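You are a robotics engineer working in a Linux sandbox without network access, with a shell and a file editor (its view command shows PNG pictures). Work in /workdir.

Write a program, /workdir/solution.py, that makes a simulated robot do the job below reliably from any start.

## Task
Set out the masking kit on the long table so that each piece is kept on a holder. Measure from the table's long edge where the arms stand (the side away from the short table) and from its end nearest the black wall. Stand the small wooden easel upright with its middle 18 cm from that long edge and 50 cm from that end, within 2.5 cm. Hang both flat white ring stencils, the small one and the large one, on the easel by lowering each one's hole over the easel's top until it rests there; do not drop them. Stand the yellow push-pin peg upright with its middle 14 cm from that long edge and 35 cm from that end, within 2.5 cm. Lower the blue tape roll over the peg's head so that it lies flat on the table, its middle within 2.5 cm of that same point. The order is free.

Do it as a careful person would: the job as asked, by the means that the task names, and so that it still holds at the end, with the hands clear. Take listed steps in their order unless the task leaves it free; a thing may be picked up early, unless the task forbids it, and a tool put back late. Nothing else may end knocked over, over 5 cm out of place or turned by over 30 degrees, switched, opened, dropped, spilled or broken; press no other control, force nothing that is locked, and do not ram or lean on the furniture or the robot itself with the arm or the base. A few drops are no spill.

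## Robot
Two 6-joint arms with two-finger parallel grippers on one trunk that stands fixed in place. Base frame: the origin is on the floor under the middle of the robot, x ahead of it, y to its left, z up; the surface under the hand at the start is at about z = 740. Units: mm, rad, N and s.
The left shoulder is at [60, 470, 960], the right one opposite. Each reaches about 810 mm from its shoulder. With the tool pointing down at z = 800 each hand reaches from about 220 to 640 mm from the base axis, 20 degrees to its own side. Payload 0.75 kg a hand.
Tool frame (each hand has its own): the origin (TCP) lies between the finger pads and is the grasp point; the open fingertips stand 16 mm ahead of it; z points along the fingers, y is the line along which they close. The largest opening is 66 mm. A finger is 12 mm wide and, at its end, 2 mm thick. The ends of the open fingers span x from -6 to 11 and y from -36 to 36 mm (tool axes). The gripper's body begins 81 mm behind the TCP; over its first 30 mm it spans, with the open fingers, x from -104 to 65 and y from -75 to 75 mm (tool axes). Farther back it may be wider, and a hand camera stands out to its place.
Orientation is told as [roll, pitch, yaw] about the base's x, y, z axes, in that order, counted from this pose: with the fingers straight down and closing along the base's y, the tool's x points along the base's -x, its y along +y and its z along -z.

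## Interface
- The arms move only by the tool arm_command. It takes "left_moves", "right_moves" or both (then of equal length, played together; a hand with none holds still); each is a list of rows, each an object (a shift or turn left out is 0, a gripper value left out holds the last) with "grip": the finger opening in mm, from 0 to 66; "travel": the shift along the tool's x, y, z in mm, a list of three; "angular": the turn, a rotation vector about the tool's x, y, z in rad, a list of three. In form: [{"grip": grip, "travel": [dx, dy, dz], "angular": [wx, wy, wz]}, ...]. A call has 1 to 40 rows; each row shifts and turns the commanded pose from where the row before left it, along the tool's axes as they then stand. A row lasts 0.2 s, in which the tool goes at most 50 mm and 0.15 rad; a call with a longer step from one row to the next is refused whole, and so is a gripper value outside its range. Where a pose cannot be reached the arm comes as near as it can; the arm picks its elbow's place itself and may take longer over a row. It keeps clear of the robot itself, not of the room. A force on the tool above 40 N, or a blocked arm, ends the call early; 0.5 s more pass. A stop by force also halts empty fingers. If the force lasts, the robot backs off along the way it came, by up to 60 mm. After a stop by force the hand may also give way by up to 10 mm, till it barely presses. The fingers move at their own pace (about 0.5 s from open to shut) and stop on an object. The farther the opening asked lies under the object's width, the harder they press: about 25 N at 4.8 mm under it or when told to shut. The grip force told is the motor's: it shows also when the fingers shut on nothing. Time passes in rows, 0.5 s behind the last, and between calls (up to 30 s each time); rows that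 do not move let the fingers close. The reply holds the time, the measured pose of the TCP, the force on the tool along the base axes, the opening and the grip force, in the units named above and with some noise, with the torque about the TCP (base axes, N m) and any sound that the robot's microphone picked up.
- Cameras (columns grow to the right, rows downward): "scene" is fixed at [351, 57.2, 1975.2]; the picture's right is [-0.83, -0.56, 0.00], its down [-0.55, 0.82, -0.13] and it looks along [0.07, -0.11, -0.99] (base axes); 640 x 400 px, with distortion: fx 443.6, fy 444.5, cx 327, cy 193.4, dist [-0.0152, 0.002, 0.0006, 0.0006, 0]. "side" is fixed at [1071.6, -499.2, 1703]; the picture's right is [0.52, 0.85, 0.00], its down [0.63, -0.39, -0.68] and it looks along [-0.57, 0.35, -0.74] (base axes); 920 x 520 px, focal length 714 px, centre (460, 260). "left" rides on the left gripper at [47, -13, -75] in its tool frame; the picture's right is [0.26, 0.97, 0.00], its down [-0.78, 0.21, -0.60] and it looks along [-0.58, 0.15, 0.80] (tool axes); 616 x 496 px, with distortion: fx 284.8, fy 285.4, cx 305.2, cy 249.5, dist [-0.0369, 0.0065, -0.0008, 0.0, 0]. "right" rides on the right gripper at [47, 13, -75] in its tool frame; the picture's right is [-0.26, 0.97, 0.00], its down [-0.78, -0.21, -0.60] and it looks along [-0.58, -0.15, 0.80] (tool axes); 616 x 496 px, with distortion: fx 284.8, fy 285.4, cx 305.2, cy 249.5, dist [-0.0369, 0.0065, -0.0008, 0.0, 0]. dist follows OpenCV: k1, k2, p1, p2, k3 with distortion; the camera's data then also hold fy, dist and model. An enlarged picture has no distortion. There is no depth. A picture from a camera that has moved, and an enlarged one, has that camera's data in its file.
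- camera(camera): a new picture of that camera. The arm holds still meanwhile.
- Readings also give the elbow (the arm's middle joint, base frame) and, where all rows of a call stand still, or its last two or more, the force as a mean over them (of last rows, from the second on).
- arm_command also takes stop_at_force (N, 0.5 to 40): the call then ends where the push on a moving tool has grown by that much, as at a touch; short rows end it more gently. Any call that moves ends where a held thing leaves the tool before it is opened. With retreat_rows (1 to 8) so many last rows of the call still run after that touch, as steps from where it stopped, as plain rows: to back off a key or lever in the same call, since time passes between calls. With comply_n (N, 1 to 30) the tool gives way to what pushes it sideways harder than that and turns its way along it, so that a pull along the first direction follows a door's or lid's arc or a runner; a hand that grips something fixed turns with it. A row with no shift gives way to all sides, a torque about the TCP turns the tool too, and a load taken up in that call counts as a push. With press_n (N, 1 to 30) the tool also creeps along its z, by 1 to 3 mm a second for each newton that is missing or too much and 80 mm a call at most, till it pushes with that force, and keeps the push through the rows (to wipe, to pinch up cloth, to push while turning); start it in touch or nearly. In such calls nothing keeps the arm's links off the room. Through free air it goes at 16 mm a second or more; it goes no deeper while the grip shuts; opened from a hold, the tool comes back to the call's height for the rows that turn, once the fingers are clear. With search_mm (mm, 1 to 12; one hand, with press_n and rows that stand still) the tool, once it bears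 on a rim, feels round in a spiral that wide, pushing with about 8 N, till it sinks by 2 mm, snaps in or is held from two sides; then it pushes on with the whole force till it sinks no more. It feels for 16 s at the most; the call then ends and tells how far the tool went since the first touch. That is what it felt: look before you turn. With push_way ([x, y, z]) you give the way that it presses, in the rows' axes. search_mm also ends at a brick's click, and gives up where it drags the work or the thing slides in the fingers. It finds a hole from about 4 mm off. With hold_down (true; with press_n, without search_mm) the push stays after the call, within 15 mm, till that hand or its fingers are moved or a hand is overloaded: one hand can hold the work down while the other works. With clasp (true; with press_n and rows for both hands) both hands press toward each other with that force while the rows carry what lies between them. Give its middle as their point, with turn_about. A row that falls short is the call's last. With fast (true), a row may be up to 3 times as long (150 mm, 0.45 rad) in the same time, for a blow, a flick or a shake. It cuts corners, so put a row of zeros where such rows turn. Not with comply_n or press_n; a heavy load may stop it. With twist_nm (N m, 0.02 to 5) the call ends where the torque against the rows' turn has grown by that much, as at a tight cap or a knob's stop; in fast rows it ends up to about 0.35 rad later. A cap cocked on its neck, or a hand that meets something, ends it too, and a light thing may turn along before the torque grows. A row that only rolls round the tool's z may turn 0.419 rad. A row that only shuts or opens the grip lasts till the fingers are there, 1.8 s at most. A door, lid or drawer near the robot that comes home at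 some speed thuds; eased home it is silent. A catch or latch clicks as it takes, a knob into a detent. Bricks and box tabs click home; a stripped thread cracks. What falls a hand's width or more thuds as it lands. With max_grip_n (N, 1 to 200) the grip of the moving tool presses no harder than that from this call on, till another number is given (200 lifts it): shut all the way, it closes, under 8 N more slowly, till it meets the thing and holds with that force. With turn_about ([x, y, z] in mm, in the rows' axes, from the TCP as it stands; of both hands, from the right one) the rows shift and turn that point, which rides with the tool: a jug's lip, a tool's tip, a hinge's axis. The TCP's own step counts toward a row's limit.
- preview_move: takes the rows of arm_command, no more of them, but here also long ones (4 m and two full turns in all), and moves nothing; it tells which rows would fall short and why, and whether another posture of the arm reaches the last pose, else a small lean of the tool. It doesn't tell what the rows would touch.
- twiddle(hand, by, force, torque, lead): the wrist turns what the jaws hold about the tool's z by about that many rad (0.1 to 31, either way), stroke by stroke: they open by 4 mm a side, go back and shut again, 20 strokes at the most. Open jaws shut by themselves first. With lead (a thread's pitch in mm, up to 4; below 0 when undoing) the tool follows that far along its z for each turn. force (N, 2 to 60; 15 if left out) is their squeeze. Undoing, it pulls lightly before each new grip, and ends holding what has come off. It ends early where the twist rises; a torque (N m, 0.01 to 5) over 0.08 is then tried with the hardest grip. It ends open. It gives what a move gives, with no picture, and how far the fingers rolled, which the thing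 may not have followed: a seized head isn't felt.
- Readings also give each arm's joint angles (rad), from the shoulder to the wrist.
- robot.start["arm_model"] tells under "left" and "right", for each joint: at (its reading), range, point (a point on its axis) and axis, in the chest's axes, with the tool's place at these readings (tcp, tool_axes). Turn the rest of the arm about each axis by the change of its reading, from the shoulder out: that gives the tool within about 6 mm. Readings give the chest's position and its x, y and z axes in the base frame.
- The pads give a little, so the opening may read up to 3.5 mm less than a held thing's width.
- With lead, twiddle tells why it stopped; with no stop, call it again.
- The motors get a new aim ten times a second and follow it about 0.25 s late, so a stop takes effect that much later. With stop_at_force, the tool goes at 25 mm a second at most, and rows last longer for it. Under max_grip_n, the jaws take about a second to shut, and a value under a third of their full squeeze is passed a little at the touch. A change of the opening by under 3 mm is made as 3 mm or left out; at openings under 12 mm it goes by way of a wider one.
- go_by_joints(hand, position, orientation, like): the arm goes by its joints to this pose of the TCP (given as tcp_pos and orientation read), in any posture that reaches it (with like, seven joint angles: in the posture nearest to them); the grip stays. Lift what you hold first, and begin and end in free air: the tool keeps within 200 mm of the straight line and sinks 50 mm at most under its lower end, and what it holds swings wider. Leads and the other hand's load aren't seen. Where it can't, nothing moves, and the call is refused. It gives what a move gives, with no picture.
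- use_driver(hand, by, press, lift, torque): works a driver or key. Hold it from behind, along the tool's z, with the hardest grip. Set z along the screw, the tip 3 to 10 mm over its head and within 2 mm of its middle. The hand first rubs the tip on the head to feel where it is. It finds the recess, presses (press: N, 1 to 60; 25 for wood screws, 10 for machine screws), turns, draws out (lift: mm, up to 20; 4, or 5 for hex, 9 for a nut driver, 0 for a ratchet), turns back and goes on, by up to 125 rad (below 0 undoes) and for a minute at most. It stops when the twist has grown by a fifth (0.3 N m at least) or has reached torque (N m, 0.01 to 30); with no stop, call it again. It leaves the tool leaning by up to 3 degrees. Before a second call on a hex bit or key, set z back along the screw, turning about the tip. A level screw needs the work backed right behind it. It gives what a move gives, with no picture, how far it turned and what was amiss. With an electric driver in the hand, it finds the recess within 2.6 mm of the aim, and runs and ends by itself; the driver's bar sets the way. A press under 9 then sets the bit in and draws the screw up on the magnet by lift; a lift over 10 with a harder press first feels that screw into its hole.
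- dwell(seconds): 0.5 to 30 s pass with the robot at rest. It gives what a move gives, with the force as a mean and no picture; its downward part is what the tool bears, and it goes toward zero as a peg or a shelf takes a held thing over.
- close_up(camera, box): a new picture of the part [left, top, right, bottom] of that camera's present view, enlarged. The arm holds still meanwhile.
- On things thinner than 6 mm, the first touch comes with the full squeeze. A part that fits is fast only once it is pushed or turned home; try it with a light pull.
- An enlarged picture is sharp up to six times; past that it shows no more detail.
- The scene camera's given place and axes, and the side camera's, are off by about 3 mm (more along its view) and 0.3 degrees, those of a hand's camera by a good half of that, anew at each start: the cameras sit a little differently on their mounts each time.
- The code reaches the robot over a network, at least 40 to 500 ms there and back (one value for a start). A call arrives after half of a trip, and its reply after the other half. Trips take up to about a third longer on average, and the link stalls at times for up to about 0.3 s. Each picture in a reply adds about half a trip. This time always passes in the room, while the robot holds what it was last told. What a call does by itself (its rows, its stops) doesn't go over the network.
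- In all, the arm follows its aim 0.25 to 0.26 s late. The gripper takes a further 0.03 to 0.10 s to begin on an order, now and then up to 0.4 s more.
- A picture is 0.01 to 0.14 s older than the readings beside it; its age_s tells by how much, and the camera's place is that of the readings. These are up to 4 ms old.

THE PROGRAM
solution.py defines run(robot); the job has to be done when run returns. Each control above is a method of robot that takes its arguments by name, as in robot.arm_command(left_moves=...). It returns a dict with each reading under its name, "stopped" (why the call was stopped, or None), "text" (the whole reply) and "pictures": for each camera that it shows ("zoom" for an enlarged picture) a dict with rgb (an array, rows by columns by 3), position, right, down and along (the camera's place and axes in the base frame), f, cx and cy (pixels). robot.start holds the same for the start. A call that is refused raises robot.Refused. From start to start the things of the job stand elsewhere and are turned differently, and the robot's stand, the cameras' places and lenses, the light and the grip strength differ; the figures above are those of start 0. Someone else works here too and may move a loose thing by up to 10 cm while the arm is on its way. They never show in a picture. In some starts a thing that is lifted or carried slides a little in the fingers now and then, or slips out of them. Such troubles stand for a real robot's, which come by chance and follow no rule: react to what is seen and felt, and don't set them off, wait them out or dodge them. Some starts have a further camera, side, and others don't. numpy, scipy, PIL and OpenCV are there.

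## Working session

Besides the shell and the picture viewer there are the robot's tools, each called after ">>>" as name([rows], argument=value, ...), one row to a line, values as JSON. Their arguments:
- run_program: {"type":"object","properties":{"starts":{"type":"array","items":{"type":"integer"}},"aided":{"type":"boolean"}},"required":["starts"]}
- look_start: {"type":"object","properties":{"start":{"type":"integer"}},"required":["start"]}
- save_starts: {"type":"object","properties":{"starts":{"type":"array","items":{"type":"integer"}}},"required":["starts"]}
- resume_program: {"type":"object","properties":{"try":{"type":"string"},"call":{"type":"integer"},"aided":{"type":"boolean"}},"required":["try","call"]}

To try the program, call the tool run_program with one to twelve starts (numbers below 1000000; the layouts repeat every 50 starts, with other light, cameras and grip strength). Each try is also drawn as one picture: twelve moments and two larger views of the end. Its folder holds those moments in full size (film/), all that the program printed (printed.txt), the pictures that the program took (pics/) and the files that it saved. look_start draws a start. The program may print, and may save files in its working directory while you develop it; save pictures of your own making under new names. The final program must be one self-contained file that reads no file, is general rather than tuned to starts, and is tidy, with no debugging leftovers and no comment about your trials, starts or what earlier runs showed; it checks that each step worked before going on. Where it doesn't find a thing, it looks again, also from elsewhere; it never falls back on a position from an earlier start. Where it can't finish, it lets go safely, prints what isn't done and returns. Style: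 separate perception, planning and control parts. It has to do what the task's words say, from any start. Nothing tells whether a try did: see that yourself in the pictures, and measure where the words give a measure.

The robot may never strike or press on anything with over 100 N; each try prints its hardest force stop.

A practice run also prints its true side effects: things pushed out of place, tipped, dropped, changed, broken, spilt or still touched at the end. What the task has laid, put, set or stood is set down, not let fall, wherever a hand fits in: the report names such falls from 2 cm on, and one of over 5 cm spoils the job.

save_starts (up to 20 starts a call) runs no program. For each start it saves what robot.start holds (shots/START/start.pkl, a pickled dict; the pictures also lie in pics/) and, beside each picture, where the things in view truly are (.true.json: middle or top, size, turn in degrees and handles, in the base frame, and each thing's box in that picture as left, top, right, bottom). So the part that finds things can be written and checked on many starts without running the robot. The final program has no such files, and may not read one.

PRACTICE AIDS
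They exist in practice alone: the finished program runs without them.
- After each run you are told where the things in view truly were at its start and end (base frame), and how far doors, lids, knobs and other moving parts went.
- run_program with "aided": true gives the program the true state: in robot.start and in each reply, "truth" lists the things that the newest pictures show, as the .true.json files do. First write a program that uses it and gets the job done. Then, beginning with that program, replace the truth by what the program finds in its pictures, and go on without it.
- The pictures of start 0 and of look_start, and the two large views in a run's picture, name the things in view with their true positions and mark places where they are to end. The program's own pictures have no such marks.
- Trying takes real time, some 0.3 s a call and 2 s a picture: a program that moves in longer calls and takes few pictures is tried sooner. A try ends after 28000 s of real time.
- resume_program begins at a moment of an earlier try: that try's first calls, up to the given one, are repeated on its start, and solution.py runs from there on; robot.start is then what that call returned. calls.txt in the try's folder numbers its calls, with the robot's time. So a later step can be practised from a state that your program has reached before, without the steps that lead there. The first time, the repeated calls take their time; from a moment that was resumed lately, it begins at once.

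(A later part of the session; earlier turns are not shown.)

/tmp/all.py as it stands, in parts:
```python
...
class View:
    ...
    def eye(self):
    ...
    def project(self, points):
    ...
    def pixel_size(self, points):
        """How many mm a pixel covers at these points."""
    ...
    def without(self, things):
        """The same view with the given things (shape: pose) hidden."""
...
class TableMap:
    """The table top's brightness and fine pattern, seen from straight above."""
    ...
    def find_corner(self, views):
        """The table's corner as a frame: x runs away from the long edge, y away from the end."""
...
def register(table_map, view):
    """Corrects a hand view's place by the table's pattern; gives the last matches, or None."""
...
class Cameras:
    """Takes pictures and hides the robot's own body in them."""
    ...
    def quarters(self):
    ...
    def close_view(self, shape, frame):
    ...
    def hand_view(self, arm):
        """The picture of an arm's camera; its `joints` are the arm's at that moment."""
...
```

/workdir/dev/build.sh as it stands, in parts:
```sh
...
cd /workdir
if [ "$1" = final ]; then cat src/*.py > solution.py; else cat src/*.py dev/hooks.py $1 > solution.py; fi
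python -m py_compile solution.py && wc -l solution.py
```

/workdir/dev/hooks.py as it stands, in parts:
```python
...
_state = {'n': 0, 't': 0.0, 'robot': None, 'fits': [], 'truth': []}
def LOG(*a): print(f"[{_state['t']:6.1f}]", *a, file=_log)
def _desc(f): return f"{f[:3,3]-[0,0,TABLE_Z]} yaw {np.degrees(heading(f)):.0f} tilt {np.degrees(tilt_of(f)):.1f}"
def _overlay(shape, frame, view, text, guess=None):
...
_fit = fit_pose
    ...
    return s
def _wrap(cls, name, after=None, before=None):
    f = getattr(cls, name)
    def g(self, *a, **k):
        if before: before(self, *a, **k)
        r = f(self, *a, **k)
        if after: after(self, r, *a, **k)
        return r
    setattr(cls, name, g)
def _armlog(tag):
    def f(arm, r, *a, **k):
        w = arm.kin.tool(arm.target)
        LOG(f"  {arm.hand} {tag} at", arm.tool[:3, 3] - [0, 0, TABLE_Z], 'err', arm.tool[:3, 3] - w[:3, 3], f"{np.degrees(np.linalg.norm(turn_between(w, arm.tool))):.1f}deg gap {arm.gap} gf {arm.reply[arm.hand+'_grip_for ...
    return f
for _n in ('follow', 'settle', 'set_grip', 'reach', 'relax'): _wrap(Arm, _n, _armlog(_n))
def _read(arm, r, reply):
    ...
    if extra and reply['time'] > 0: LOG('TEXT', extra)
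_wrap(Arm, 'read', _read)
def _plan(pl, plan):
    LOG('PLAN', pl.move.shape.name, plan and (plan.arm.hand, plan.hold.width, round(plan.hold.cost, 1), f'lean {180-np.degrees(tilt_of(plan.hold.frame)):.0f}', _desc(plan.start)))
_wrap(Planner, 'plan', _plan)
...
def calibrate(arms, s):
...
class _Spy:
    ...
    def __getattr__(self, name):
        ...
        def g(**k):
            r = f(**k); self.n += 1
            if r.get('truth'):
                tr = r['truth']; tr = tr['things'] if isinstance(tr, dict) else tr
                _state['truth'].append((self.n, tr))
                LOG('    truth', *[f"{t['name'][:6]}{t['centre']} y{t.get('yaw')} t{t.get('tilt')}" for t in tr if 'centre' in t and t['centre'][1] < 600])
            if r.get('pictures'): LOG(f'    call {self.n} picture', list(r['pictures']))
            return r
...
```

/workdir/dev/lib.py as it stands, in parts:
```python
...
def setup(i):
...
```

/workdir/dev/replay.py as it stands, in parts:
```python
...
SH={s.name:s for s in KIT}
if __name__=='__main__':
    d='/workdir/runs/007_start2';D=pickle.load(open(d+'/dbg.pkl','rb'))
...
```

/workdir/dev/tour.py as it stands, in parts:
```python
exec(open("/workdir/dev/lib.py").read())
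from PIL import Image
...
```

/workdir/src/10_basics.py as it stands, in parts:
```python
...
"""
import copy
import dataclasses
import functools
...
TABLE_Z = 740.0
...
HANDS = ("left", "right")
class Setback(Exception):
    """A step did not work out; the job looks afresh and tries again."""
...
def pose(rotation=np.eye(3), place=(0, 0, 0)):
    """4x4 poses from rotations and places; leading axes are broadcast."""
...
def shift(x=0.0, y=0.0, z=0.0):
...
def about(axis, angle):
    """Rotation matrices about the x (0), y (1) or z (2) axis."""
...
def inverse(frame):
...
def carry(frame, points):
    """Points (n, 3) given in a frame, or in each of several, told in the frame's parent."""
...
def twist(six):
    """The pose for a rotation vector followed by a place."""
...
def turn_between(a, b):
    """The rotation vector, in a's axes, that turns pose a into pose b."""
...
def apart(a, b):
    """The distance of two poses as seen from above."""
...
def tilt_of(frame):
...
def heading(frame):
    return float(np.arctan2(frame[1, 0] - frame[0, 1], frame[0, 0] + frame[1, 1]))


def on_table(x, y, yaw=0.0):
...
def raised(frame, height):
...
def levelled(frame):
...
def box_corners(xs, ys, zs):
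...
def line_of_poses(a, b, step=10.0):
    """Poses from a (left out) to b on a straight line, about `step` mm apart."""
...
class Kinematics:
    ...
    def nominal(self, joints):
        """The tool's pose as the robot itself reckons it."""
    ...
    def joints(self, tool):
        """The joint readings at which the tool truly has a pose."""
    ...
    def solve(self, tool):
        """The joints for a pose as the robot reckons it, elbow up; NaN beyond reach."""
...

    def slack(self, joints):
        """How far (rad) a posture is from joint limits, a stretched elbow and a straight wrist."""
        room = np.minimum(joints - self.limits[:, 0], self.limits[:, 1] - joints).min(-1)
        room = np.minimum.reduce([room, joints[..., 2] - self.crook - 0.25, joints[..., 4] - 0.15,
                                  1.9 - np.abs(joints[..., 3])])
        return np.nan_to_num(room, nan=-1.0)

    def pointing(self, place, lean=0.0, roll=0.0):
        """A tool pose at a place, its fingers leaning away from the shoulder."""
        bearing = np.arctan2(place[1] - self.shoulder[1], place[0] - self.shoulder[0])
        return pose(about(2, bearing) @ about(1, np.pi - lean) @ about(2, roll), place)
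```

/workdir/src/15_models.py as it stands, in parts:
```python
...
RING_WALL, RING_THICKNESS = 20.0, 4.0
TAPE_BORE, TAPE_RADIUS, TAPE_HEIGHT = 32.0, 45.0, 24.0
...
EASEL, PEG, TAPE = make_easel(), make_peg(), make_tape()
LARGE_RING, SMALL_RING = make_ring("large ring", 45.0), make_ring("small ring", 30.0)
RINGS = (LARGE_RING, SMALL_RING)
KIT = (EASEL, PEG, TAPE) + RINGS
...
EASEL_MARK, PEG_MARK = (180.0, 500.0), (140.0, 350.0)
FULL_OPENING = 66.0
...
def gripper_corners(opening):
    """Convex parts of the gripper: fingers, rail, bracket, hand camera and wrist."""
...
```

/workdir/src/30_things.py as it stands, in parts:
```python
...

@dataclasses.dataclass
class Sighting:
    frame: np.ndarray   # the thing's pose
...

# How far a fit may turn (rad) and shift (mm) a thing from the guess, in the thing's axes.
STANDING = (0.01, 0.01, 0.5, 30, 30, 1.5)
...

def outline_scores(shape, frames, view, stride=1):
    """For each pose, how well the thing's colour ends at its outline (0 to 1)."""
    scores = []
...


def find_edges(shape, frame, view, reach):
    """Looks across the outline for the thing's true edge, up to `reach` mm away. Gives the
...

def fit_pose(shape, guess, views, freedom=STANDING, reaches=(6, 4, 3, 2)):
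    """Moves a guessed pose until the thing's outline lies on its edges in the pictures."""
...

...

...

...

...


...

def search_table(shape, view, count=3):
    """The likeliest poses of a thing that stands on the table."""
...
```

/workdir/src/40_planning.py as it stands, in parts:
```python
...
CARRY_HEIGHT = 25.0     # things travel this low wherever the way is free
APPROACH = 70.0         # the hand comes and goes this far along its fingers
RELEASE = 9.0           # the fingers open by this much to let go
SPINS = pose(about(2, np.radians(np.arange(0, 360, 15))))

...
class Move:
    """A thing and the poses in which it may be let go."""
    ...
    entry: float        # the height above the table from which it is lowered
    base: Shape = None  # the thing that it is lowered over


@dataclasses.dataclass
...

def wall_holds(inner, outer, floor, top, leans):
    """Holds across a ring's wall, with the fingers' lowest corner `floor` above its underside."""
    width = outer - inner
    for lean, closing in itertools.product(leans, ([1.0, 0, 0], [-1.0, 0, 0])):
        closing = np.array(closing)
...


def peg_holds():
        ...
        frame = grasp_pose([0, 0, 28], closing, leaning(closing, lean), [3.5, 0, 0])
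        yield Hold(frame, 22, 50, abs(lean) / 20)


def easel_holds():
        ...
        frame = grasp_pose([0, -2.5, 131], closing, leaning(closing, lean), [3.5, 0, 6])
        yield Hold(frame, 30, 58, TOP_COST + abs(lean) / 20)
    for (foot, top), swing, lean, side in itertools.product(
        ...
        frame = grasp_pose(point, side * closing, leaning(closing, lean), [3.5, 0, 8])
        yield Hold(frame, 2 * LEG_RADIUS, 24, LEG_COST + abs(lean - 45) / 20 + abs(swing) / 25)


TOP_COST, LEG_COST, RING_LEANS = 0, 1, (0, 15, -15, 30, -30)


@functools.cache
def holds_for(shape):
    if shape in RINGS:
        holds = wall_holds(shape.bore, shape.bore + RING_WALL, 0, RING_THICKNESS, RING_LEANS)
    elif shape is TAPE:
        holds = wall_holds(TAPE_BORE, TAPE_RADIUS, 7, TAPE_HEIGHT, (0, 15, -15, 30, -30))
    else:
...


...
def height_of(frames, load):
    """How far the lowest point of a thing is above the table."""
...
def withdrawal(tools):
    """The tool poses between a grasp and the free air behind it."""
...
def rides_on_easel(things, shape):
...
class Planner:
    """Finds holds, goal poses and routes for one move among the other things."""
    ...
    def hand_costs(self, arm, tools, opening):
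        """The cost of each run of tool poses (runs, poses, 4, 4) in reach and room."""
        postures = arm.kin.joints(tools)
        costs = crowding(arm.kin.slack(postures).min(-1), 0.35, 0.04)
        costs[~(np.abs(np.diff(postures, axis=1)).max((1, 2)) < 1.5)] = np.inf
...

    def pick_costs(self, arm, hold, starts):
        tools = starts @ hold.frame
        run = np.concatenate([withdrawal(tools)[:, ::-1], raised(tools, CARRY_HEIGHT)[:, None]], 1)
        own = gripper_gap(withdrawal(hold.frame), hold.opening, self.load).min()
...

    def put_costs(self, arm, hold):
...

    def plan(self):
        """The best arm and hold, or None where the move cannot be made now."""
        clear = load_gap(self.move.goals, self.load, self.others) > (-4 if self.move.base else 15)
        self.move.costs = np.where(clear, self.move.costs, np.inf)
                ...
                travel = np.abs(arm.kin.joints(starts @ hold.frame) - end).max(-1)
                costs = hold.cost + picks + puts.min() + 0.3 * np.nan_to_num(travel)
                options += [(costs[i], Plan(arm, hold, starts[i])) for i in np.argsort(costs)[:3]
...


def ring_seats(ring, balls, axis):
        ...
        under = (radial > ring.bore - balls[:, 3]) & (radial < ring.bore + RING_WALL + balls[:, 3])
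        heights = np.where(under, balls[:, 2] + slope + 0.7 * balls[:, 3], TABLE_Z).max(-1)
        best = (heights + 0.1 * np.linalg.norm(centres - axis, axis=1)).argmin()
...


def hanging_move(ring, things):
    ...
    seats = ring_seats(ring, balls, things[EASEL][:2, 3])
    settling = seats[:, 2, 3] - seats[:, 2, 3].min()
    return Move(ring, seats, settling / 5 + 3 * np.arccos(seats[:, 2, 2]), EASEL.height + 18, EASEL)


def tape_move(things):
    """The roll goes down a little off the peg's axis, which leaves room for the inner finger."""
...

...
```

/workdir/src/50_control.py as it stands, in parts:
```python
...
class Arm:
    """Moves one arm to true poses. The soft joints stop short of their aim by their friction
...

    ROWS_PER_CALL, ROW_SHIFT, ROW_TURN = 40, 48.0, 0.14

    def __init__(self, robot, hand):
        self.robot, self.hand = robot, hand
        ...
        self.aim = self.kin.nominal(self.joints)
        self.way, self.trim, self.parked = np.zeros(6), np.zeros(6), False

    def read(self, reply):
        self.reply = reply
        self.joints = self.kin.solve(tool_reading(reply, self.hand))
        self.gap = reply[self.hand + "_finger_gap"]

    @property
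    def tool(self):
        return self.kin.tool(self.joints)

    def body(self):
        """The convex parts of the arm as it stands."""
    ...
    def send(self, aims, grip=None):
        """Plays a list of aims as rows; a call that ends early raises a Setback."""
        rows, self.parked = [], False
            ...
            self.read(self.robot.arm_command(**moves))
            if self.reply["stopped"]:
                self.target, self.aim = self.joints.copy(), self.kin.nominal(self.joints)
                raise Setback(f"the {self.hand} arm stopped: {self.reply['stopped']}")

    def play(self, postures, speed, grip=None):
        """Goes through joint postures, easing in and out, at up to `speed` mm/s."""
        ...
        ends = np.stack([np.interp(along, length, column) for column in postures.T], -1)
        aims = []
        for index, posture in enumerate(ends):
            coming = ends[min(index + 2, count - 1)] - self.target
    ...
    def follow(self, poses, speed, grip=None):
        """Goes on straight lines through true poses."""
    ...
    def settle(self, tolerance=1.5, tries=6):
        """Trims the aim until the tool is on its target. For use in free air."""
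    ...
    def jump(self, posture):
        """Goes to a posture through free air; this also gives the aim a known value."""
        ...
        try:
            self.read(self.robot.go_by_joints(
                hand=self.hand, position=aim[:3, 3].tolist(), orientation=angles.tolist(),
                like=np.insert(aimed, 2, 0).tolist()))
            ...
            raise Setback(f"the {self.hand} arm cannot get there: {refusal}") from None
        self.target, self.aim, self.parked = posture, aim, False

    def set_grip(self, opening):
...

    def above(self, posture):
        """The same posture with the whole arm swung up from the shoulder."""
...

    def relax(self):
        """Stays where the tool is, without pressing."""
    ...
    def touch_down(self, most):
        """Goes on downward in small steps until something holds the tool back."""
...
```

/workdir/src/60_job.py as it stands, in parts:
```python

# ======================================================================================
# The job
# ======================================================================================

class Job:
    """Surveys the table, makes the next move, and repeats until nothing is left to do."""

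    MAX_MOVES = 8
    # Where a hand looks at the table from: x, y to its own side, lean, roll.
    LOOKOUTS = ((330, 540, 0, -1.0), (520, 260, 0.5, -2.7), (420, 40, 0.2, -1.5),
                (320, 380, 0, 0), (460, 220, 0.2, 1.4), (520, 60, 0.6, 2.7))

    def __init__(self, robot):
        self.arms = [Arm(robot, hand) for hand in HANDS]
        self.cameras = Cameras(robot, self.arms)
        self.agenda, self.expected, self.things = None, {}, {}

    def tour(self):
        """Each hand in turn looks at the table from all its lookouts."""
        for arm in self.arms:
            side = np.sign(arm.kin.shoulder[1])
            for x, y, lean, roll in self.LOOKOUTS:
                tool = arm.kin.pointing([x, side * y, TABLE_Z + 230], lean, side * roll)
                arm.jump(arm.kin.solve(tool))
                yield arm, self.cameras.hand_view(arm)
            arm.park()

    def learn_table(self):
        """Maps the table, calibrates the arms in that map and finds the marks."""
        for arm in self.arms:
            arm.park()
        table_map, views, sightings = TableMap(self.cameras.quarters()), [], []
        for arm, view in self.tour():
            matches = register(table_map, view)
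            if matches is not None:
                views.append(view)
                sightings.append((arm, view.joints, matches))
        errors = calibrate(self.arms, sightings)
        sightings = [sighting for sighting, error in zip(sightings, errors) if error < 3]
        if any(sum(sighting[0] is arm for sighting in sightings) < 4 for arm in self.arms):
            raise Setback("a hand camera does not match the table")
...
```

```bash
cd /workdir; mkdir -p dev/old; cp -r src dev/old/src_008; python - <<'EOF'
def sub(path, *pairs):
    s=open(path).read()
    for a,b in pairs:
        assert s.count(a)==1,(path,a,s.count(a))
        s=s.replace(a,b)
    open(path,'w').write(s)
def between(path,a,b,new):
    s=open(path).read();i=s.index(a);j=s.index(b,i) if b else len(s)
    open(path,'w').write(s[:i]+new+s[j:])

sub('src/10_basics.py',("import copy\n","import collections\nimport copy\n"),
('''    def slack(self, joints):
        """How far (rad) a posture is from joint limits, a stretched elbow and a straight wrist."""
        room = np.minimum(joints - self.limits[:, 0], self.limits[:, 1] - joints).min(-1)
        room = np.minimum.reduce([room, joints[..., 2] - self.crook - 0.25, joints[..., 4] - 0.15,
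                                  1.9 - np.abs(joints[..., 3])])
        return np.nan_to_num(room, nan=-1.0)
''','''    def slack(self, joints):
        """How far (rad) a posture is from joint limits, a straight wrist and a stretched elbow;
        near the last, the joints' friction reads as a large force on the tool."""
        room = np.minimum(joints - self.limits[:, 0], self.limits[:, 1] - joints).min(-1)
        room = np.minimum.reduce([room, 0.55 * (joints[..., 2] - self.crook - 0.45),
                                  joints[..., 4] - 0.15, 1.9 - np.abs(joints[..., 3])])
        return np.nan_to_num(room, nan=-1.0)

    @staticmethod
    def swung_up(joints, angles):
        """Postures with the whole arm swung up from the shoulder by each of the angles."""
        return joints[..., None, :] - np.outer(angles, np.eye(6)[1])
'''))

between('src/30_things.py','# How far a fit may turn','def outline_scores','''class Freedom:
    """How a fit may move a thing about a pivot, as three turns (rad) and three shifts (mm):
    the usual `spread` of each, and the `steps` of each that a first, coarse search tries."""

    def __init__(self, spread, steps):
        self.spread = np.array(spread)
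        self.trials = np.array([twist(six) for six in itertools.product(*steps)])


SHIFTS, TURNS, NONE = np.arange(-12, 13, 3.0), np.arange(-0.3, 0.31, 0.1), [0.0]
STANDING = Freedom((0.01, 0.01, 0.5, 30, 30, 1.5), (NONE, NONE, TURNS[1:-1], SHIFTS, SHIFTS, NONE))
HANGING = Freedom((0.3, 0.3, 0.3, 10, 10, 10), (NONE, NONE, NONE, SHIFTS, SHIFTS, NONE))
HELD = Freedom((0.1, 0.3, 0.1, 6, 2, 6), (NONE, TURNS, NONE, SHIFTS, NONE, SHIFTS))
WORK_AREA = ((170, 820), (-580, 520))


''')
between('src/30_things.py','def fit_pose','def search_table','''def edge_misses(frame, view, points, normal, edge):
    """How far outline points lie from their edges: in mm, or in pixels where those are coarse."""
    world = carry(frame, points)
    size = view.pixel_size(world)
    return ((view.project(world) - edge) * normal).sum(-1) * size / np.maximum(size, 0.7)


def fit_pose(shape, guess, view, freedom=STANDING, pivot=None):
    """Moves a guessed pose until the thing's outline lies on its edges in the picture."""
    pivot = pose(place=guess[:3, 3]) if pivot is None else pivot

    def moved(change):
        frame = pivot @ change @ inverse(pivot) @ guess
        if shape.is_round:
            return frame @ pose(about(2, -heading(inverse(guess) @ frame)))
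        return frame

    trials = moved(freedom.trials)
    stray = np.linalg.norm(carry(trials - guess, shape.far), axis=-1).mean(-1)
    coarse = freedom.trials[(outline_scores(shape, trials, view) - 0.006 * stray).argmax()]
    change = np.r_[turn_between(np.eye(4), coarse), coarse[:3, 3]] / freedom.spread
    for reach in (7, 5, 3, 2):
        *parts, found, _ = find_edges(shape, moved(twist(change * freedom.spread)), view, reach)

        def residuals(x, edges=tuple(part[found] for part in parts), scale=reach / 3):
            off = edge_misses(moved(twist(x * freedom.spread)), view, *edges)
            return np.r_[0.5 * np.sign(off) * scale * np.sqrt(np.log1p((off / scale) ** 2)), x]

        change = least_squares(residuals, change, max_nfev=12).x
    frame = moved(twist(change * freedom.spread))
    *parts, found, visible = find_edges(shape, frame, view, 2)
    borne = found & (np.abs(edge_misses(frame, view, *parts)) < 1.6)
    return Sighting(frame, borne.sum() / max(visible.sum(), 1), visible.mean())


''')
sub('src/10_basics.py',('''    return float(np.arctan2(frame[1, 0] - frame[0, 1], frame[0, 0] + frame[1, 1]))''','''    return np.arctan2(frame[..., 1, 0] - frame[..., 0, 1], frame[..., 0, 0] + frame[..., 1, 1])'''))

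P='src/40_planning.py'
sub(P,('''@dataclasses.dataclass
class Hold:''','''@dataclasses.dataclass(eq=False)
class Hold:'''),
("yield Hold(frame, 22, 50, abs(lean) / 20)","yield Hold(frame, 22, 50, abs(lean) / 28)"),
("TOP_COST + abs(lean) / 20","abs(lean) / 20"),("LEG_COST + abs","1 + abs"),
('''TOP_COST, LEG_COST, RING_LEANS = 0, 1, (0, 15, -15, 30, -30)


''',''),
("0, RING_THICKNESS, RING_LEANS)","0, RING_THICKNESS)"),("7, TAPE_HEIGHT, (0, 15, -15, 30, -30))","7, TAPE_HEIGHT)"),
("def wall_holds(inner, outer, floor, top, leans):","def wall_holds(inner, outer, floor, top):"),
("itertools.product(leans, ([1.0","itertools.product((0, 15, -15, 30, -30), ([1.0"),
('''        """The cost of each run of tool poses (runs, poses, 4, 4) in reach and room."""
        postures = arm.kin.joints(tools)
''','''        """The cost in reach and room of each run of tool poses (runs, poses, 4, 4). The arm
        swings up from a run's last pose, or down to it."""
        postures = arm.kin.joints(tools)
        swing = arm.kin.tool(arm.kin.swung_up(postures[:, -1], (0.1, 0.2, 0.3)))
        tools = np.concatenate([tools, swing], 1)
'''),
("run = np.concatenate([withdrawal(tools)[:, ::-1], raised(tools, CARRY_HEIGHT)[:, None]], 1)","run = np.concatenate([raised(tools, CARRY_HEIGHT)[:, None], withdrawal(tools)], 1)"),
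("    def plan(self):\n        \"\"\"The best arm and hold, or None where the move cannot be made now.\"\"\"","    def plan(self, failures):\n        \"\"\"The best arm and hold, or None where the move cannot be made now. `failures` counts\n        how often each pair of them has gone wrong.\"\"\""),
("costs = hold.cost + picks + puts.min() + 0.3 * np.nan_to_num(travel)","costs = (hold.cost + failures[arm, hold] + picks + puts.min()\n                         + 0.3 * np.nan_to_num(travel))"),
("balls[:, 2] + slope + 0.7 * balls[:, 3], TABLE_Z)","balls[:, 2] + slope - SEAT_DEPTH, TABLE_Z)"),
("SPINS = pose(","SEAT_DEPTH = 2.0        # a ring comes to rest this far below where it first meets a leg\nSPINS = pose("),
('''    settling = seats[:, 2, 3] - seats[:, 2, 3].min()
    return Move(ring, seats, settling / 5 + 3 * np.arccos(seats[:, 2, 2]), EASEL.height + 18, EASEL)
''','''    settling = seats[:, 2, 3] - seats[:, 2, 3].min()
    costs = np.where(settling < 10, settling / 4 + 3 * np.arccos(seats[:, 2, 2]), np.inf)
    return Move(ring, seats, costs, EASEL.height + 22, EASEL)
'''),
("> (-4 if self.move.base else 15)","> (-7 if self.move.base else 15)"),
)
between(P,'def tape_move',None,'''def tape_move(things, mark):
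    """The roll goes down a little off the peg's axis, which leaves room for the inner finger."""
    goals = on_table(*things[PEG][:2, 3]) @ SPINS @ shift(5)
    costs = np.linalg.norm(goals[:, :2, 3] - mark[:2, 3], axis=1) / 10
    return Move(TAPE, goals, costs, PEG.height + 18, PEG)


def standing_move(shape, spots):
    goals = (spots[:, None] @ SPINS[::len(spots)]).reshape(-1, 4, 4)
    return Move(shape, goals, np.zeros(len(goals)), CARRY_HEIGHT)


class Agenda:
    """Knows the wanted end state and tells what is still to do."""

    TOLERANCE = 12.0
    NEEDS = {TAPE: [PEG], LARGE_RING: [EASEL], SMALL_RING: [EASEL, LARGE_RING]}

    def __init__(self, corner):
        self.corner = corner
        self.marks = {EASEL: corner @ shift(*EASEL_MARK), PEG: corner @ shift(*PEG_MARK)}
        self.marks.update({TAPE: self.marks[PEG], LARGE_RING: self.marks[EASEL],
                           SMALL_RING: self.marks[EASEL]})

    def is_done(self, things, shape):
        if shape not in things:
            return False
        if shape in RINGS:
            return rides_on_easel(things, shape)
        frame = things[shape]
        if shape is TAPE:
            return (PEG in things and apart(frame, things[PEG]) < TAPE_BORE - PEG.radius + 2
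                    and apart(frame, self.marks[TAPE]) < self.TOLERANCE + 7)
        return tilt_of(frame) < 0.1 and apart(frame, self.marks[shape]) < self.TOLERANCE

    def undone(self, things):
        return [shape for shape in KIT if not self.is_done(things, shape)]

    def move_for(self, things, shape):
        if shape in RINGS:
            return hanging_move(shape, things)
        if shape is TAPE:
            return tape_move(things, self.marks[TAPE])
        return standing_move(shape, self.marks[shape][None])

    def room_at(self, things, shape, places):
        """The room that a thing leaves, at each place, to the other things and their marks."""
        taken = [(frame[:2, 3], other.radius) for other, frame in [*things.items(), *self.marks.items()]
                 if other is not shape]
        return np.min([np.linalg.norm(places - middle, axis=-1) - radius - shape.radius
                       for middle, radius in taken], axis=0)

    def aside_move(self, things, shape):
        """A move to some open spot, from which the thing is in nobody's way."""
        spots = self.corner @ pose(place=box_corners(
            np.arange(shape.radius + 15, 380, 35), np.arange(shape.radius + 40, 850, 35), [0]))
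        places = spots[:, :2, 3]
        ways = [np.linalg.norm(places - frame[:2, 3], axis=1)
                for frame in (things[shape], self.marks[shape])]
        merit = 6 * np.minimum(self.room_at(things, shape, places), 70) - ways[0] - ways[1]
        return standing_move(shape, spots[np.argsort(-merit)[:12:3]])

    def moves(self, things):
        """The moves whose turn has come, in the order in which to try them."""
        undone = self.undone(things)
        return [self.move_for(things, shape) for shape in undone
                if shape in things and not set(self.NEEDS.get(shape, [])) & set(undone)]

    def aside_moves(self, things):
        """Moves that may clear the way when no other can be made, the most crowded thing first."""
        loose = [shape for shape in self.undone(things) if shape in things]
        if TAPE in things and PEG in loose and TAPE not in loose:
            loose.append(TAPE)
        loose.sort(key=lambda shape: self.room_at(things, shape, things[shape][:2, 3]))
        return [self.aside_move(things, shape) for shape in loose]
''')

C='src/50_control.py'
sub(C,("        self.way, self.trim, self.parked = np.zeros(6), np.zeros(6), False\n","        self.way, self.trim = np.zeros(6), np.zeros(6)\n        self.parked, self.trail = False, []\n"),
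('''        self.gap = reply[self.hand + "_finger_gap"]
''','''        self.gap = reply[self.hand + "_finger_gap"]
        if reply.get("stopped"):
            self.target, self.aim = self.joints.copy(), self.kin.nominal(self.joints)
            self.way = np.zeros(6)
            raise Setback(f"the {self.hand} arm {reply['stopped']}")
'''),
('''    def read(self, reply):
''','''    def read(self, reply):
        """Takes in a reply; one that tells of an early end raises a Setback."""
'''),
('''        """Plays a list of aims as rows; a call that ends early raises a Setback."""''','''        """Plays a list of aims as rows."""'''),
('''            if self.reply["stopped"]:
                self.target, self.aim = self.joints.copy(), self.kin.nominal(self.joints)
                raise Setback(f"the {self.hand} arm stopped: {self.reply['stopped']}")
''',''),
("        aims = []\n        for index, posture","        self.trail.extend(ends)\n        aims = []\n        for index, posture"),
('''        try:
            self.read(self.robot.go_by_joints(''','''        self.parked = False
        try:
            self.read(self.robot.go_by_joints('''),
("self.target, self.aim, self.parked = posture, aim, False","self.target, self.aim = posture, aim"),
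)
between(C,'    def above(self','    def relax','''    def above(self, posture, height):
        """The posture swung up from the shoulder till the gripper is that high over the table."""
        postures = self.kin.swung_up(posture, np.arange(0, 0.8, 0.02))
        corners = carry(self.kin.tool(postures), np.vstack(gripper_corners(FULL_OPENING)))
        return postures[np.minimum(corners[..., 2].min(-1), TABLE_Z + height).argmax()]

    def hover(self, tool):
        """Goes over a pose, as low as the tallest thing allows, with the fingers wide open."""
        posture = self.kin.joints(tool)
        self.jump(self.above(posture, self.TRAVEL_HEIGHT))
        self.play([self.above(posture, EASEL.height + 25)], 200, FULL_OPENING)

    def withdraw(self, length):
        """Backs away along the fingers and swings up."""
        postures = self.kin.joints(line_of_poses(self.tool, self.tool @ shift(z=-length)))
        postures = np.vstack([self.joints, postures[self.kin.slack(postures) > -0.1]])
        self.play(postures, 70)
        self.play([self.above(self.target, self.TRAVEL_HEIGHT)], 200)

    def grasp(self):
        """Shuts the fingers and begins a new trail."""
        self.set_grip(0)
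        self.trail = [self.joints]

    def retrace(self):
        """Goes back along the trail to where the fingers were shut."""
        trail = np.array(self.trail)
        self.play(trail[np.linalg.norm(trail - self.joints, axis=1).argmin()::-1], 90)

''')
sub(C,("ROWS_PER_CALL, ROW_SHIFT, ROW_TURN = 40, 48.0, 0.14\n","ROWS_PER_CALL, ROW_SHIFT, ROW_TURN = 40, 48.0, 0.14\n    TRAVEL_HEIGHT = 220.0\n"))

open('src/60_job.py','w').write('''

# ======================================================================================
# The job
# ======================================================================================

class Job:
    """Surveys the table, makes the next move, and repeats until nothing is left to do."""

    MAX_MOVES = 10
    # Where a hand looks at the table from: x, y to its own side, lean, roll.
    LOOKOUTS = ((520, 260, 0.5, -2.7), (420, 40, 0.2, -1.5), (320, 380, 0, 0),
                (460, 220, 0.2, 1.4), (520, 60, 0.6, 2.7))

    def __init__(self, robot):
        self.arms = [Arm(robot, hand) for hand in HANDS]
        self.cameras = Cameras(robot, self.arms)
        self.agenda, self.things, self.expected = None, {}, {}
        self.failures, self.set_aside = collections.Counter(), set()
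        self.carrier = None

    def others(self, shape):
        return {other: frame for other, frame in self.things.items() if other is not shape}

    def park(self):
        for arm in self.arms:
            arm.park()

    def tour(self):
        """Each hand in turn looks at the table from all its lookouts."""
        looks = []
        for arm in self.arms:
            side = np.sign(arm.kin.shoulder[1])
            for x, y, lean, roll in self.LOOKOUTS:
                tool = arm.kin.pointing([x, side * y, TABLE_Z + 230], lean, side * roll)
                arm.jump(arm.kin.solve(tool))
                looks.append((arm, self.cameras.hand_view(arm)))
            arm.park()
        return looks

    def learn_table(self):
        """Maps the table, calibrates the arms in that map and finds the marks."""
        self.park()
        table_map, views, sightings = TableMap(self.cameras.quarters()), [], []
        for arm, view in self.tour():
            matches = register(table_map, view)
            if matches is not None:
                views.append(view)
                sightings.append((arm, view.joints, matches))
        errors = calibrate(self.arms, sightings)
        good = [index for index, error in enumerate(errors) if error < 3]
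        if any(sum(sightings[index][0] is arm for index in good) < 3 for arm in self.arms):
            raise Setback("a hand camera does not match the table")
        calibrate(self.arms, [sightings[index] for index in good])
        self.agenda = Agenda(table_map.find_corner([views[index] for index in good]))

    def guesses(self, shape, overview):
        """Poses in which a thing may be, the likeliest first."""
        if shape in self.expected:
            yield self.expected[shape]
        yield from search_table(shape, overview().without(self.things))
        if shape in RINGS and EASEL in self.things:
            yield hanging_move(shape, self.things).goals[0]

    def confirm(self, shape, guess, view):
        """Notes a thing's pose if the view shows it near the guess."""
        view = view.without(self.things)
        if guess[2, 3] > TABLE_Z + 12:
            sighting = fit_pose(shape, pose(place=guess[:3, 3]), view, HANGING)
        else:
            sighting = fit_pose(shape, levelled(guess), view)
        if sighting.support > 0.65 and sighting.visible > 0.15:
            self.things[shape] = self.expected[shape] = sighting.frame
        return shape in self.things

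    def missing(self):
        """What is not found yet, first the things that may cover others."""
        return [shape for shape in reversed(KIT) if shape not in self.things]

    def survey(self):
        """Finds all things with the arms out of the way. What the scene camera does not show
        at a second look either, the hands look for."""
        self.park()
        self.things = {}
        for _ in range(2):
            overview = functools.cache(self.cameras.overview)
            for shape in self.missing():
                any(self.confirm(shape, guess, self.cameras.close_view(shape, guess))
                    for guess in self.guesses(shape, overview))
        for _, view in self.tour() if self.missing() else []:
            for shape in self.missing():
                any(self.confirm(shape, guess, view)
                    for guess in search_table(shape, view.without(self.things)))

    def watch(self, handled):
        """Makes sure that the scene camera shows the other things where they were."""
        overview = self.cameras.overview()
        for shape, frame in self.others(handled).items():
            sighting = fit_pose(shape, frame, overview.without(self.others(shape)))
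            if sighting.visible > 0.45 and sighting.support < 0.35:
                raise Setback(f"the {shape.name} is no longer where it was")

    def check_place(self, arm, shape, frame):
        """Looks from the hand whether a thing is still there; gives its pose as the hand sees it."""
        view = self.cameras.hand_view(arm).without(self.others(shape))
        sighting = fit_pose(shape, frame, view)
        if sighting.visible < 0.15:
            return frame
        if sighting.support < 0.5 or apart(sighting.frame, frame) > 15:
            raise Setback(f"the {shape.name} is no longer where it was")
        return levelled(sighting.frame) if sighting.visible > 0.3 else frame

    def check_hold(self, arm, shape, hold):
        """Makes sure that a thing is in the fingers, and looks how it sits there now."""
        if not 2 < arm.gap < hold.width + 4:
            raise Setback(f"the fingers have lost the {shape.name}")
        view = self.cameras.hand_view(arm)
        tool = arm.kin.tool(view.joints)
        sighting = fit_pose(shape, tool @ inverse(hold.frame), view, HELD, tool @ shift(3, 0, 8))
        if sighting.support > 0.6 and sighting.visible > 0.1:
            hold = dataclasses.replace(hold, frame=inverse(sighting.frame) @ tool)
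        self.things[shape] = tool @ inverse(hold.frame)
        return hold

    def pick(self, shape, plan):
        """Takes hold of a thing and lifts it a little."""
        arm, hold, frame = plan.arm, plan.hold, levelled(plan.start)
        approach = frame @ hold.frame @ shift(z=-APPROACH)
        arm.hover(approach)
        self.watch(shape)
        self.check_place(arm, shape, frame)
        arm.play([arm.kin.joints(approach)], 120)
        frame = self.check_place(arm, shape, frame)
        for back, tolerance in ((25, 2.5), (2 if shape in RINGS else 0, 2)):
            arm.follow([frame @ hold.frame @ shift(z=-back)], 70, hold.opening)
            arm.settle(tolerance)
            frame = self.check_place(arm, shape, frame)
        if shape in RINGS:
            arm.touch_down(12)
        arm.grasp()
        if abs(arm.gap - hold.width + 1.5) > 4:
            raise Setback(f"the fingers missed the {shape.name}")
        self.carrier = arm
        arm.follow([raised(arm.tool, CARRY_HEIGHT)], 60)

    def bring(self, planner, arm, hold):
        """Carries the held thing over its goal, with a halt to look before the last stretch."""
        shape = planner.move.shape
        for left_to_go in (shape.radius + 50, 0):
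            hold = self.check_hold(arm, shape, hold)
            self.watch(shape)
            delivery = planner.delivery(arm, hold, arm.kin.tool(arm.target) @ inverse(hold.frame))
            if delivery is None:
                raise Setback(f"there is no way to carry the {shape.name}")
            goal, path = delivery
            far = np.linalg.norm(path[:, :2, 3] - goal[:2, 3], axis=1) >= left_to_go
            if far.any():
                arm.follow(path[:np.flatnonzero(far)[-1] + 1] @ hold.frame, 150)
        return goal, path[-1], self.check_hold(arm, shape, hold)

    def put(self, planner, arm, hold):
        """Brings the held thing to its goal, lowers it and lets go."""
        shape, base = planner.move.shape, planner.move.base
        goal, entry, hold = self.bring(planner, arm, hold)
        if base:
            seen = self.check_place(arm, base, levelled(self.things[base]))
            correction = shift(*(seen - self.things[base])[:2, 3])
            goal, entry = correction @ goal, correction @ entry
            arm.follow([entry @ hold.frame], 60)
            arm.settle(2.5)
        arm.follow([raised(goal, 14) @ hold.frame], 70)
        arm.settle(2)
        hold = self.check_hold(arm, shape, hold)
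        arm.follow([goal @ hold.frame], 30)
        arm.settle(2, tries=1)
        self.expected[shape], self.carrier = goal, None
        arm.set_grip(hold.width + RELEASE)
        arm.withdraw(APPROACH)

    def choose(self):
        """The planner and the plan of the next move, or None."""
        moves = self.agenda.moves(self.things)
        asides = [move for move in self.agenda.aside_moves(self.things)
                  if moves and move.shape not in self.set_aside]
        for move in moves + asides:
            planner = Planner(self.arms, self.things, move)
            plan = planner.plan(self.failures)
            if plan is not None:
                return planner, plan
        return None

    def make_move(self, planner, plan):
        try:
            self.pick(planner.move.shape, plan)
            self.put(planner, plan.arm, plan.hold)
        except Setback:
            self.failures[plan.arm, plan.hold] += 1
            raise
        if planner.move.is_aside:
            self.set_aside.add(planner.move.shape)
        else:
            self.set_aside.clear()

    def back_off(self, arm):
        """Sets a held thing down where it was taken, lets go and lifts the hand clear."""
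        if arm is self.carrier and arm.gap > 2:
            arm.retrace()
        self.carrier = None
        if arm.is_shut:
            arm.set_grip(min(arm.gap + RELEASE, FULL_OPENING))
        arm.withdraw(50)

    def recover(self):
        for arm in self.arms:
            for _ in range(0 if arm.parked else 4):
                with contextlib.suppress(Setback):
                    self.back_off(arm)
                    break

    def run(self):
        for moves_left in range(self.MAX_MOVES, -1, -1):
            try:
                if self.agenda is None:
                    self.learn_table()
                self.survey()
                choice = self.choose() if moves_left else None
                if choice is None:
                    break
                self.make_move(*choice)
            except Setback as setback:
                print(f"Setback: {setback}.")
                self.recover()
        undone = self.agenda.undone(self.things) if self.agenda else KIT
        print("Not done: " + ", ".join(shape.name for shape in undone) if undone else "Done.")


def run(robot):
    Job(robot).run()
''')
sub('src/10_basics.py',("import copy\n","import contextlib\nimport copy\n"))
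sub(P,("    base: Shape = None  # the thing that it is lowered over\n","    base: Shape = None  # the thing that it is lowered over\n    is_aside: bool = False\n"),
("return standing_move(shape, spots[np.argsort(-merit)[:12:3]])","move = standing_move(shape, spots[np.argsort(-merit)[:12:3]])\n        return dataclasses.replace(move, is_aside=True)"))
sub(C,('''    def body(self):''','''    @property
    def is_shut(self):
        return self.reply[self.hand + "_grip_force"] > 3

    def body(self):'''))
H='dev/hooks.py'
between(H,'def fit_pose(','def _wrap','''def fit_pose(shape, guess, view, *a, **k):
    s = _fit(shape, guess, view, *a, **k)
    _state['n'] += 1
    import sys; who = sys._getframe(1).f_code.co_name
    LOG(f"  fit#{_state['n']} {shape.name} sup {s.support:.2f} vis {s.visible:.2f}", _desc(s.frame), 'd', s.frame[:3, 3] - guess[:3, 3], 'rot', np.degrees(turn_between(guess, s.frame)), who)
    if who != 'watch' or s.support < 0.7:
        cv2.imwrite(f"fit_{_state['n']:03d}_0.jpg", _overlay(shape, s.frame, view, f"#{_state['n']} {shape.name} {s.support:.2f}/{s.visible:.2f} {who}")[..., ::-1])
    _state['fits'].append((_state['n'], shape.name, guess, s.frame, [(None, view.place)]))
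    return s
''')
sub(H,("'set_grip', 'reach', 'relax')","'set_grip', 'hover', 'relax', 'retrace', 'withdraw')"),
("arm.reply.get('sound', ''))","f'bend {arm.joints[2]-arm.kin.crook:.2f}')"),
("_wrap(Arm, 'read', _read)","_wrap(Arm, 'read', before=lambda arm, reply: _read(arm, None, reply))"),
("def _plan(pl, plan):\n    LOG('PLAN', pl.move.shape.name,","def _plan(pl, plan, *a):\n    LOG('PLAN', pl.move.shape.name, 'aside' * pl.move.is_aside,"),
("                LOG('    truth', *[f\"{t['name'][:6]}{t['centre']} y{t.get('yaw')} t{t.get('tilt')}\" for t in tr if 'centre' in t and t['centre'][1] < 600])",
 "                line = ' '.join(f\"{t['name'][:6]}{[int(c) for c in t['centre']]} y{t.get('yaw'):.0f} t{t.get('tilt')}\" for t in tr if 'centre' in t and t['centre'][1] < 600)\n                if line != _state.get('line'): LOG('    truth', line)\n                _state['line'] = line"))
EOF
cat > dev/t_plan.py <<'EOF'
exec(open('/workdir/dev/lib.py').read())
def simulate(arms,things,ag,verbose=True):
    j=Job.__new__(Job);j.arms,j.things,j.agenda,j.failures,j.set_aside=arms,things,ag,collections.Counter(),set();seq=[]
    for n in range(12):
        t0=time.time();c=j.choose()
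        if c is None: break
        pl,plan=c;move=pl.move
        goal,path=pl.delivery(plan.arm,plan.hold,raised(plan.start,25))
        T0,T1=plan.start@plan.hold.frame,goal@plan.hold.frame;kin=plan.arm.kin
        k=[j for j,g in enumerate(move.goals) if np.allclose(g,goal)][0]
        pc,qc=pl.pick_costs(plan.arm,plan.hold,plan.start[None])[0],pl.put_costs(plan.arm,plan.hold)[k]
        bend=min((kin.joints(path@plan.hold.frame)[:,2]).min(),kin.joints(withdrawal(T0))[:,2].min())-kin.crook
        seq.append(f"{move.shape.name[:5]}{'*'*move.is_aside}:{plan.arm.hand[0]}{plan.hold.width:.0f}/{180-np.degrees(tilt_of(T0)):.0f} c{pc:.1f}+{qc:.1f} b{bend:.1f}")
        if verbose: print(f'  {move.shape.name:10s} {plan.arm.hand:5s} w{plan.hold.width:4.0f} hc{plan.hold.cost:.1f} pick{pc:.1f} put{qc:.1f} lean {180-np.degrees(tilt_of(T0)):.0f}/{180-np.degrees(tilt_of(T1)):.0f} tilt {np.degrees(tilt_of(goal)):.0f} z {goal[2,3]-740:.0f} hmax {height_of(path,pl.load).max():.0f} n{len(path)} yaw {np.degrees(heading(goal)):.0f} bend {bend:.2f} {time.time()-t0:.1f}s')
        if move.is_aside: j.set_aside.add(move.shape)
        else: j.set_aside.clear()
        things[move.shape]=goal if move.shape not in RINGS or move.is_aside else pose(place=[*things[EASEL][:2,3],740+(35 if move.shape is LARGE_RING else 76)])
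    return [s.name for s in ag.undone(things)],seq
if __name__=='__main__':
  for i in map(int,sys.argv[1:]):
    u,seq=simulate(*setup(i),verbose=len(sys.argv)<5);print(i,u,' | '.join(seq),flush=True)
EOF
python dev/t_plan.py 0 7; (python dev/t_plan.py $(seq 0 14) > /tmp/p1.txt &  python dev/t_plan.py $(seq 15 29) > /tmp/p2.txt; wait); cat /tmp/p1.txt /tmp/p2.txt
```

```text
  easel      left  w   7 hc1.2 pick0.0 put0.0 lean 50/50 tilt 0 z 0 hmax 25 n18 yaw 120 bend 1.13 0.3s
  peg        right w  22 hc0.7 pick0.0 put0.0 lean 20/20 tilt 0 z 0 hmax 25 n36 yaw 15 bend 1.11 0.7s
  tape roll  right w  13 hc0.0 pick0.0 put1.0 lean 0/0 tilt 0 z 0 hmax 48 n28 yaw -45 bend 1.33 1.1s
  large ring left  w  20 hc0.0 pick0.0 put3.3 lean 0/24 tilt 24 z 36 hmax 163 n40 yaw 165 bend 1.36 2.7s
  small ring left  w  20 hc0.0 pick0.0 put3.0 lean 0/24 tilt 24 z 77 hmax 163 n39 yaw 150 bend 1.43 3.4s
0 [] easel:l7/50 c0.0+0.0 b1.1 | peg:r22/20 c0.0+0.0 b1.1 | tape :r13/0 c0.0+1.0 b1.3 | large:l20/0 c0.0+3.3 b1.4 | small:l20/0 c0.0+3.0 b1.4
  easel      right w   7 hc2.2 pick0.3 put0.0 lean 50/50 tilt 0 z 0 hmax 25 n14 yaw 60 bend 0.92 0.3s
  peg        right w  22 hc0.7 pick0.1 put0.0 lean 20/20 tilt 0 z 0 hmax 25 n12 yaw 15 bend 1.02 0.7s
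  tape roll  right w  13 hc0.0 pick0.0 put1.0 lean 0/0 tilt 0 z 0 hmax 48 n20 yaw 180 bend 1.11 0.8s
  large ring left  w  20 hc0.0 pick0.0 put3.5 lean 0/24 tilt 24 z 36 hmax 163 n28 yaw 105 bend 1.03 1.2s
  small ring left  w  20 hc0.0 pick0.0 put3.8 lean 0/24 tilt 24 z 75 hmax 163 n22 yaw 90 bend 0.79 1.4s
7 [] easel:r7/50 c0.3+0.0 b0.9 | peg:r22/20 c0.1+0.0 b1.0 | tape :r13/0 c0.0+1.0 b1.1 | large:l20/0 c0.0+3.5 b1.0 | small:l20/0 c0.0+3.8 b0.8
0 [] easel:l7/50 c0.0+0.0 b1.1 | peg:r22/20 c0.0+0.0 b1.1 | tape :r13/0 c0.0+1.0 b1.3 | large:l20/0 c0.0+3.3 b1.4 | small:l20/0 c0.0+3.0 b1.4
1 [] easel:l7/35 c0.0+0.0 b1.1 | peg:r22/0 c0.2+0.4 b0.9 | tape :r13/0 c0.0+1.0 b1.1 | large:l20/30 c0.0+4.2 b0.8 | small:l20/0 c0.0+2.5 b0.9
2 [] easel:l30/0 c0.0+0.5 b1.0 | peg:r22/35 c1.1+0.0 b0.8 | tape :r13/0 c0.0+1.0 b1.3 | large:l20/0 c0.0+3.5 b1.1 | small:l20/0 c0.0+2.9 b1.3
3 [] easel:l7/50 c0.1+0.0 b1.0 | peg:r22/0 c0.0+0.0 b1.1 | tape :r13/0 c0.0+1.0 b1.4 | large:l20/30 c0.0+3.9 b0.8 | small:l20/0 c0.0+2.2 b1.2
4 [] easel:l30/20 c0.0+0.1 b1.0 | peg:r22/50 c1.3+0.0 b0.9 | tape :r13/0 c0.0+1.0 b1.3 | large:l20/0 c0.0+3.5 b1.3 | small:l20/0 c0.0+2.8 b1.1
5 [] easel:r7/50 c0.0+0.0 b1.1 | peg:r22/35 c1.1+0.0 b0.8 | tape :r13/0 c0.0+1.0 b1.2 | large:l20/30 c0.0+2.9 b1.0 | small:l20/15 c0.0+2.9 b1.0
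6 [] easel:l7/65 c1.6+0.0 b0.6 | peg:r22/20 c0.0+0.0 b1.1 | tape :r13/0 c0.0+1.0 b1.3 | large:l20/30 c0.0+3.9 b0.8 | small:l20/0 c0.0+2.2 b1.1
7 [] easel:r7/50 c0.3+0.0 b0.9 | peg:r22/20 c0.1+0.0 b1.0 | tape :r13/0 c0.0+1.0 b1.1 | large:l20/0 c0.0+3.5 b1.0 | small:l20/0 c0.0+3.8 b0.8
8 [] easel:l7/50 c0.0+1.6 b1.1 | peg:r22/20 c0.0+0.0 b1.0 | tape :r13/0 c0.0+1.0 b1.2 | large:l20/30 c0.0+2.0 b1.6 | small:l20/0 c0.0+3.4 b1.6
9 [] easel:l7/50 c0.0+0.0 b1.1 | peg:r22/0 c0.0+0.0 b1.5 | tape :r13/0 c0.0+1.0 b1.3 | large:l20/30 c0.0+3.9 b0.8 | small:l20/0 c0.0+2.2 b1.1
10 [] easel:r7/50 c0.6+0.0 b0.9 | peg:r22/0 c0.0+0.0 b1.3 | tape :r13/0 c0.0+1.0 b1.1 | large:l20/0 c0.0+3.4 b1.5 | small:l20/0 c0.0+2.9 b1.5
11 [] easel:l7/35 c0.0+0.0 b1.2 | peg:r22/50 c1.4+0.0 b0.9 | tape :r13/0 c0.0+1.3 b1.0 | large:l20/0 c0.0+3.8 b1.4 | small:l20/0 c0.0+2.9 b1.2
12 [] easel:l7/50 c1.7+0.0 b0.7 | peg:r22/0 c0.4+0.0 b0.9 | tape :r13/0 c0.0+1.0 b1.1 | large:l20/30 c0.0+3.1 b1.0 | small:l20/0 c0.0+2.2 b1.2
13 [] easel:r7/50 c0.4+0.0 b0.9 | peg:r22/35 c0.0+0.0 b1.1 | tape :r13/0 c0.0+1.0 b1.4 | large:l20/0 c0.0+3.4 b1.1 | small:l20/0 c0.0+3.2 b1.2
14 [] easel:r7/35 c0.2+0.0 b1.1 | peg:r22/20 c0.3+0.0 b0.9 | tape :r13/0 c0.0+1.0 b1.1 | large:l20/0 c0.0+3.9 b0.9 | small:l20/0 c0.0+2.7 b1.1
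15 [] easel:l7/36 c0.6+0.0 b0.9 | peg:r22/20 c0.0+0.0 b1.1 | tape :r13/0 c0.0+1.0 b1.3 | large:l20/0 c0.0+3.8 b1.0 | small:l20/0 c0.0+3.8 b0.8
16 [] easel:l7/35 c0.2+0.0 b1.3 | peg:r22/20 c0.0+0.0 b1.2 | tape :r13/0 c0.0+1.0 b1.2 | large:l20/30 c0.0+1.9 b1.2 | small:l20/0 c0.0+2.9 b1.4
17 [] easel:r7/65 c0.7+0.1 b0.9 | peg:r22/35 c0.1+0.0 b1.0 | tape :r13/0 c0.0+1.0 b1.4 | large:l20/30 c0.0+2.3 b1.2 | small:l20/0 c0.0+1.9 b1.0
18 [] easel:l30/0 c0.3+0.4 b0.9 | peg:l22/35 c2.2+0.0 b0.5 | tape :r13/0 c0.0+1.0 b1.2 | large:l20/0 c0.0+3.4 b1.4 | small:l20/0 c0.0+2.6 b0.9
19 [] easel:l7/50 c0.0+0.0 b1.3 | peg:r22/35 c0.6+0.0 b0.9 | tape :r13/0 c0.0+1.0 b1.1 | large:l20/0 c0.0+3.5 b1.2 | small:l20/0 c0.0+3.1 b1.0
20 [] easel:l7/35 c0.0+0.0 b1.1 | peg:r22/20 c0.0+0.0 b1.1 | tape :r13/0 c0.0+1.0 b1.3 | large:l20/0 c0.0+4.4 b0.8 | small:l20/0 c0.0+2.7 b1.0
21 [] easel:r7/35 c0.2+0.0 b1.3 | peg:r22/0 c0.0+0.0 b1.3 | tape :r13/0 c0.0+1.0 b1.2 | large:l20/30 c0.0+2.7 b1.0 | small:l20/0 c0.0+2.9 b1.0
22 [] easel:l7/50 c0.0+0.0 b1.1 | peg:r22/0 c0.0+0.4 b0.9 | tape :r13/0 c0.0+1.0 b1.1 | large:l20/0 c0.0+3.3 b1.4 | small:l20/0 c0.0+2.9 b1.5
23 [] easel:r7/50 c0.0+0.0 b1.1 | peg:r22/0 c0.0+0.0 b1.1 | tape :r13/0 c0.0+1.0 b1.4 | large:l20/0 c0.0+3.4 b1.1 | small:l20/0 c0.0+4.2 b0.8
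24 [] easel:l7/50 c0.3+0.0 b0.9 | peg:r22/35 c0.5+0.0 b0.9 | tape :r13/0 c0.0+1.0 b1.3 | large:l20/30 c0.0+3.1 b1.0 | small:l20/0 c0.0+2.2 b1.2
25 [] easel:r7/50 c0.0+0.0 b1.1 | peg:r22/0 c0.0+0.0 b1.0 | tape :r13/0 c0.0+1.0 b1.4 | large:l20/0 c0.0+3.6 b1.3 | small:l20/0 c0.0+2.6 b1.3
26 [] easel:r7/50 c0.5+0.1 b0.9 | peg:r22/0 c0.0+0.4 b0.9 | tape :r13/0 c0.0+1.0 b1.1 | large:l20/0 c0.0+3.3 b1.4 | small:l20/0 c0.0+3.0 b1.5
27 [] easel:l7/50 c0.6+0.0 b1.0 | peg:r22/35 c1.1+0.0 b0.8 | tape :r13/0 c0.0+1.0 b1.4 | large:l20/0 c0.0+3.4 b1.1 | small:l20/0 c0.0+3.2 b1.2
28 [] easel:l7/50 c0.4+0.0 b0.9 | peg:r22/0 c0.6+0.0 b0.9 | tape :r13/0 c0.0+1.0 b1.1 | large:l20/0 c0.0+4.4 b0.8 | small:l20/0 c0.0+2.7 b1.0
29 [] easel:l7/50 c0.1+0.0 b1.0 | peg:r22/35 c0.0+0.0 b1.1 | tape :r13/0 c0.0+1.0 b1.4 | large:l20/0 c0.0+3.3 b1.2 | small:l20/0 c0.0+3.0 b1.3
```

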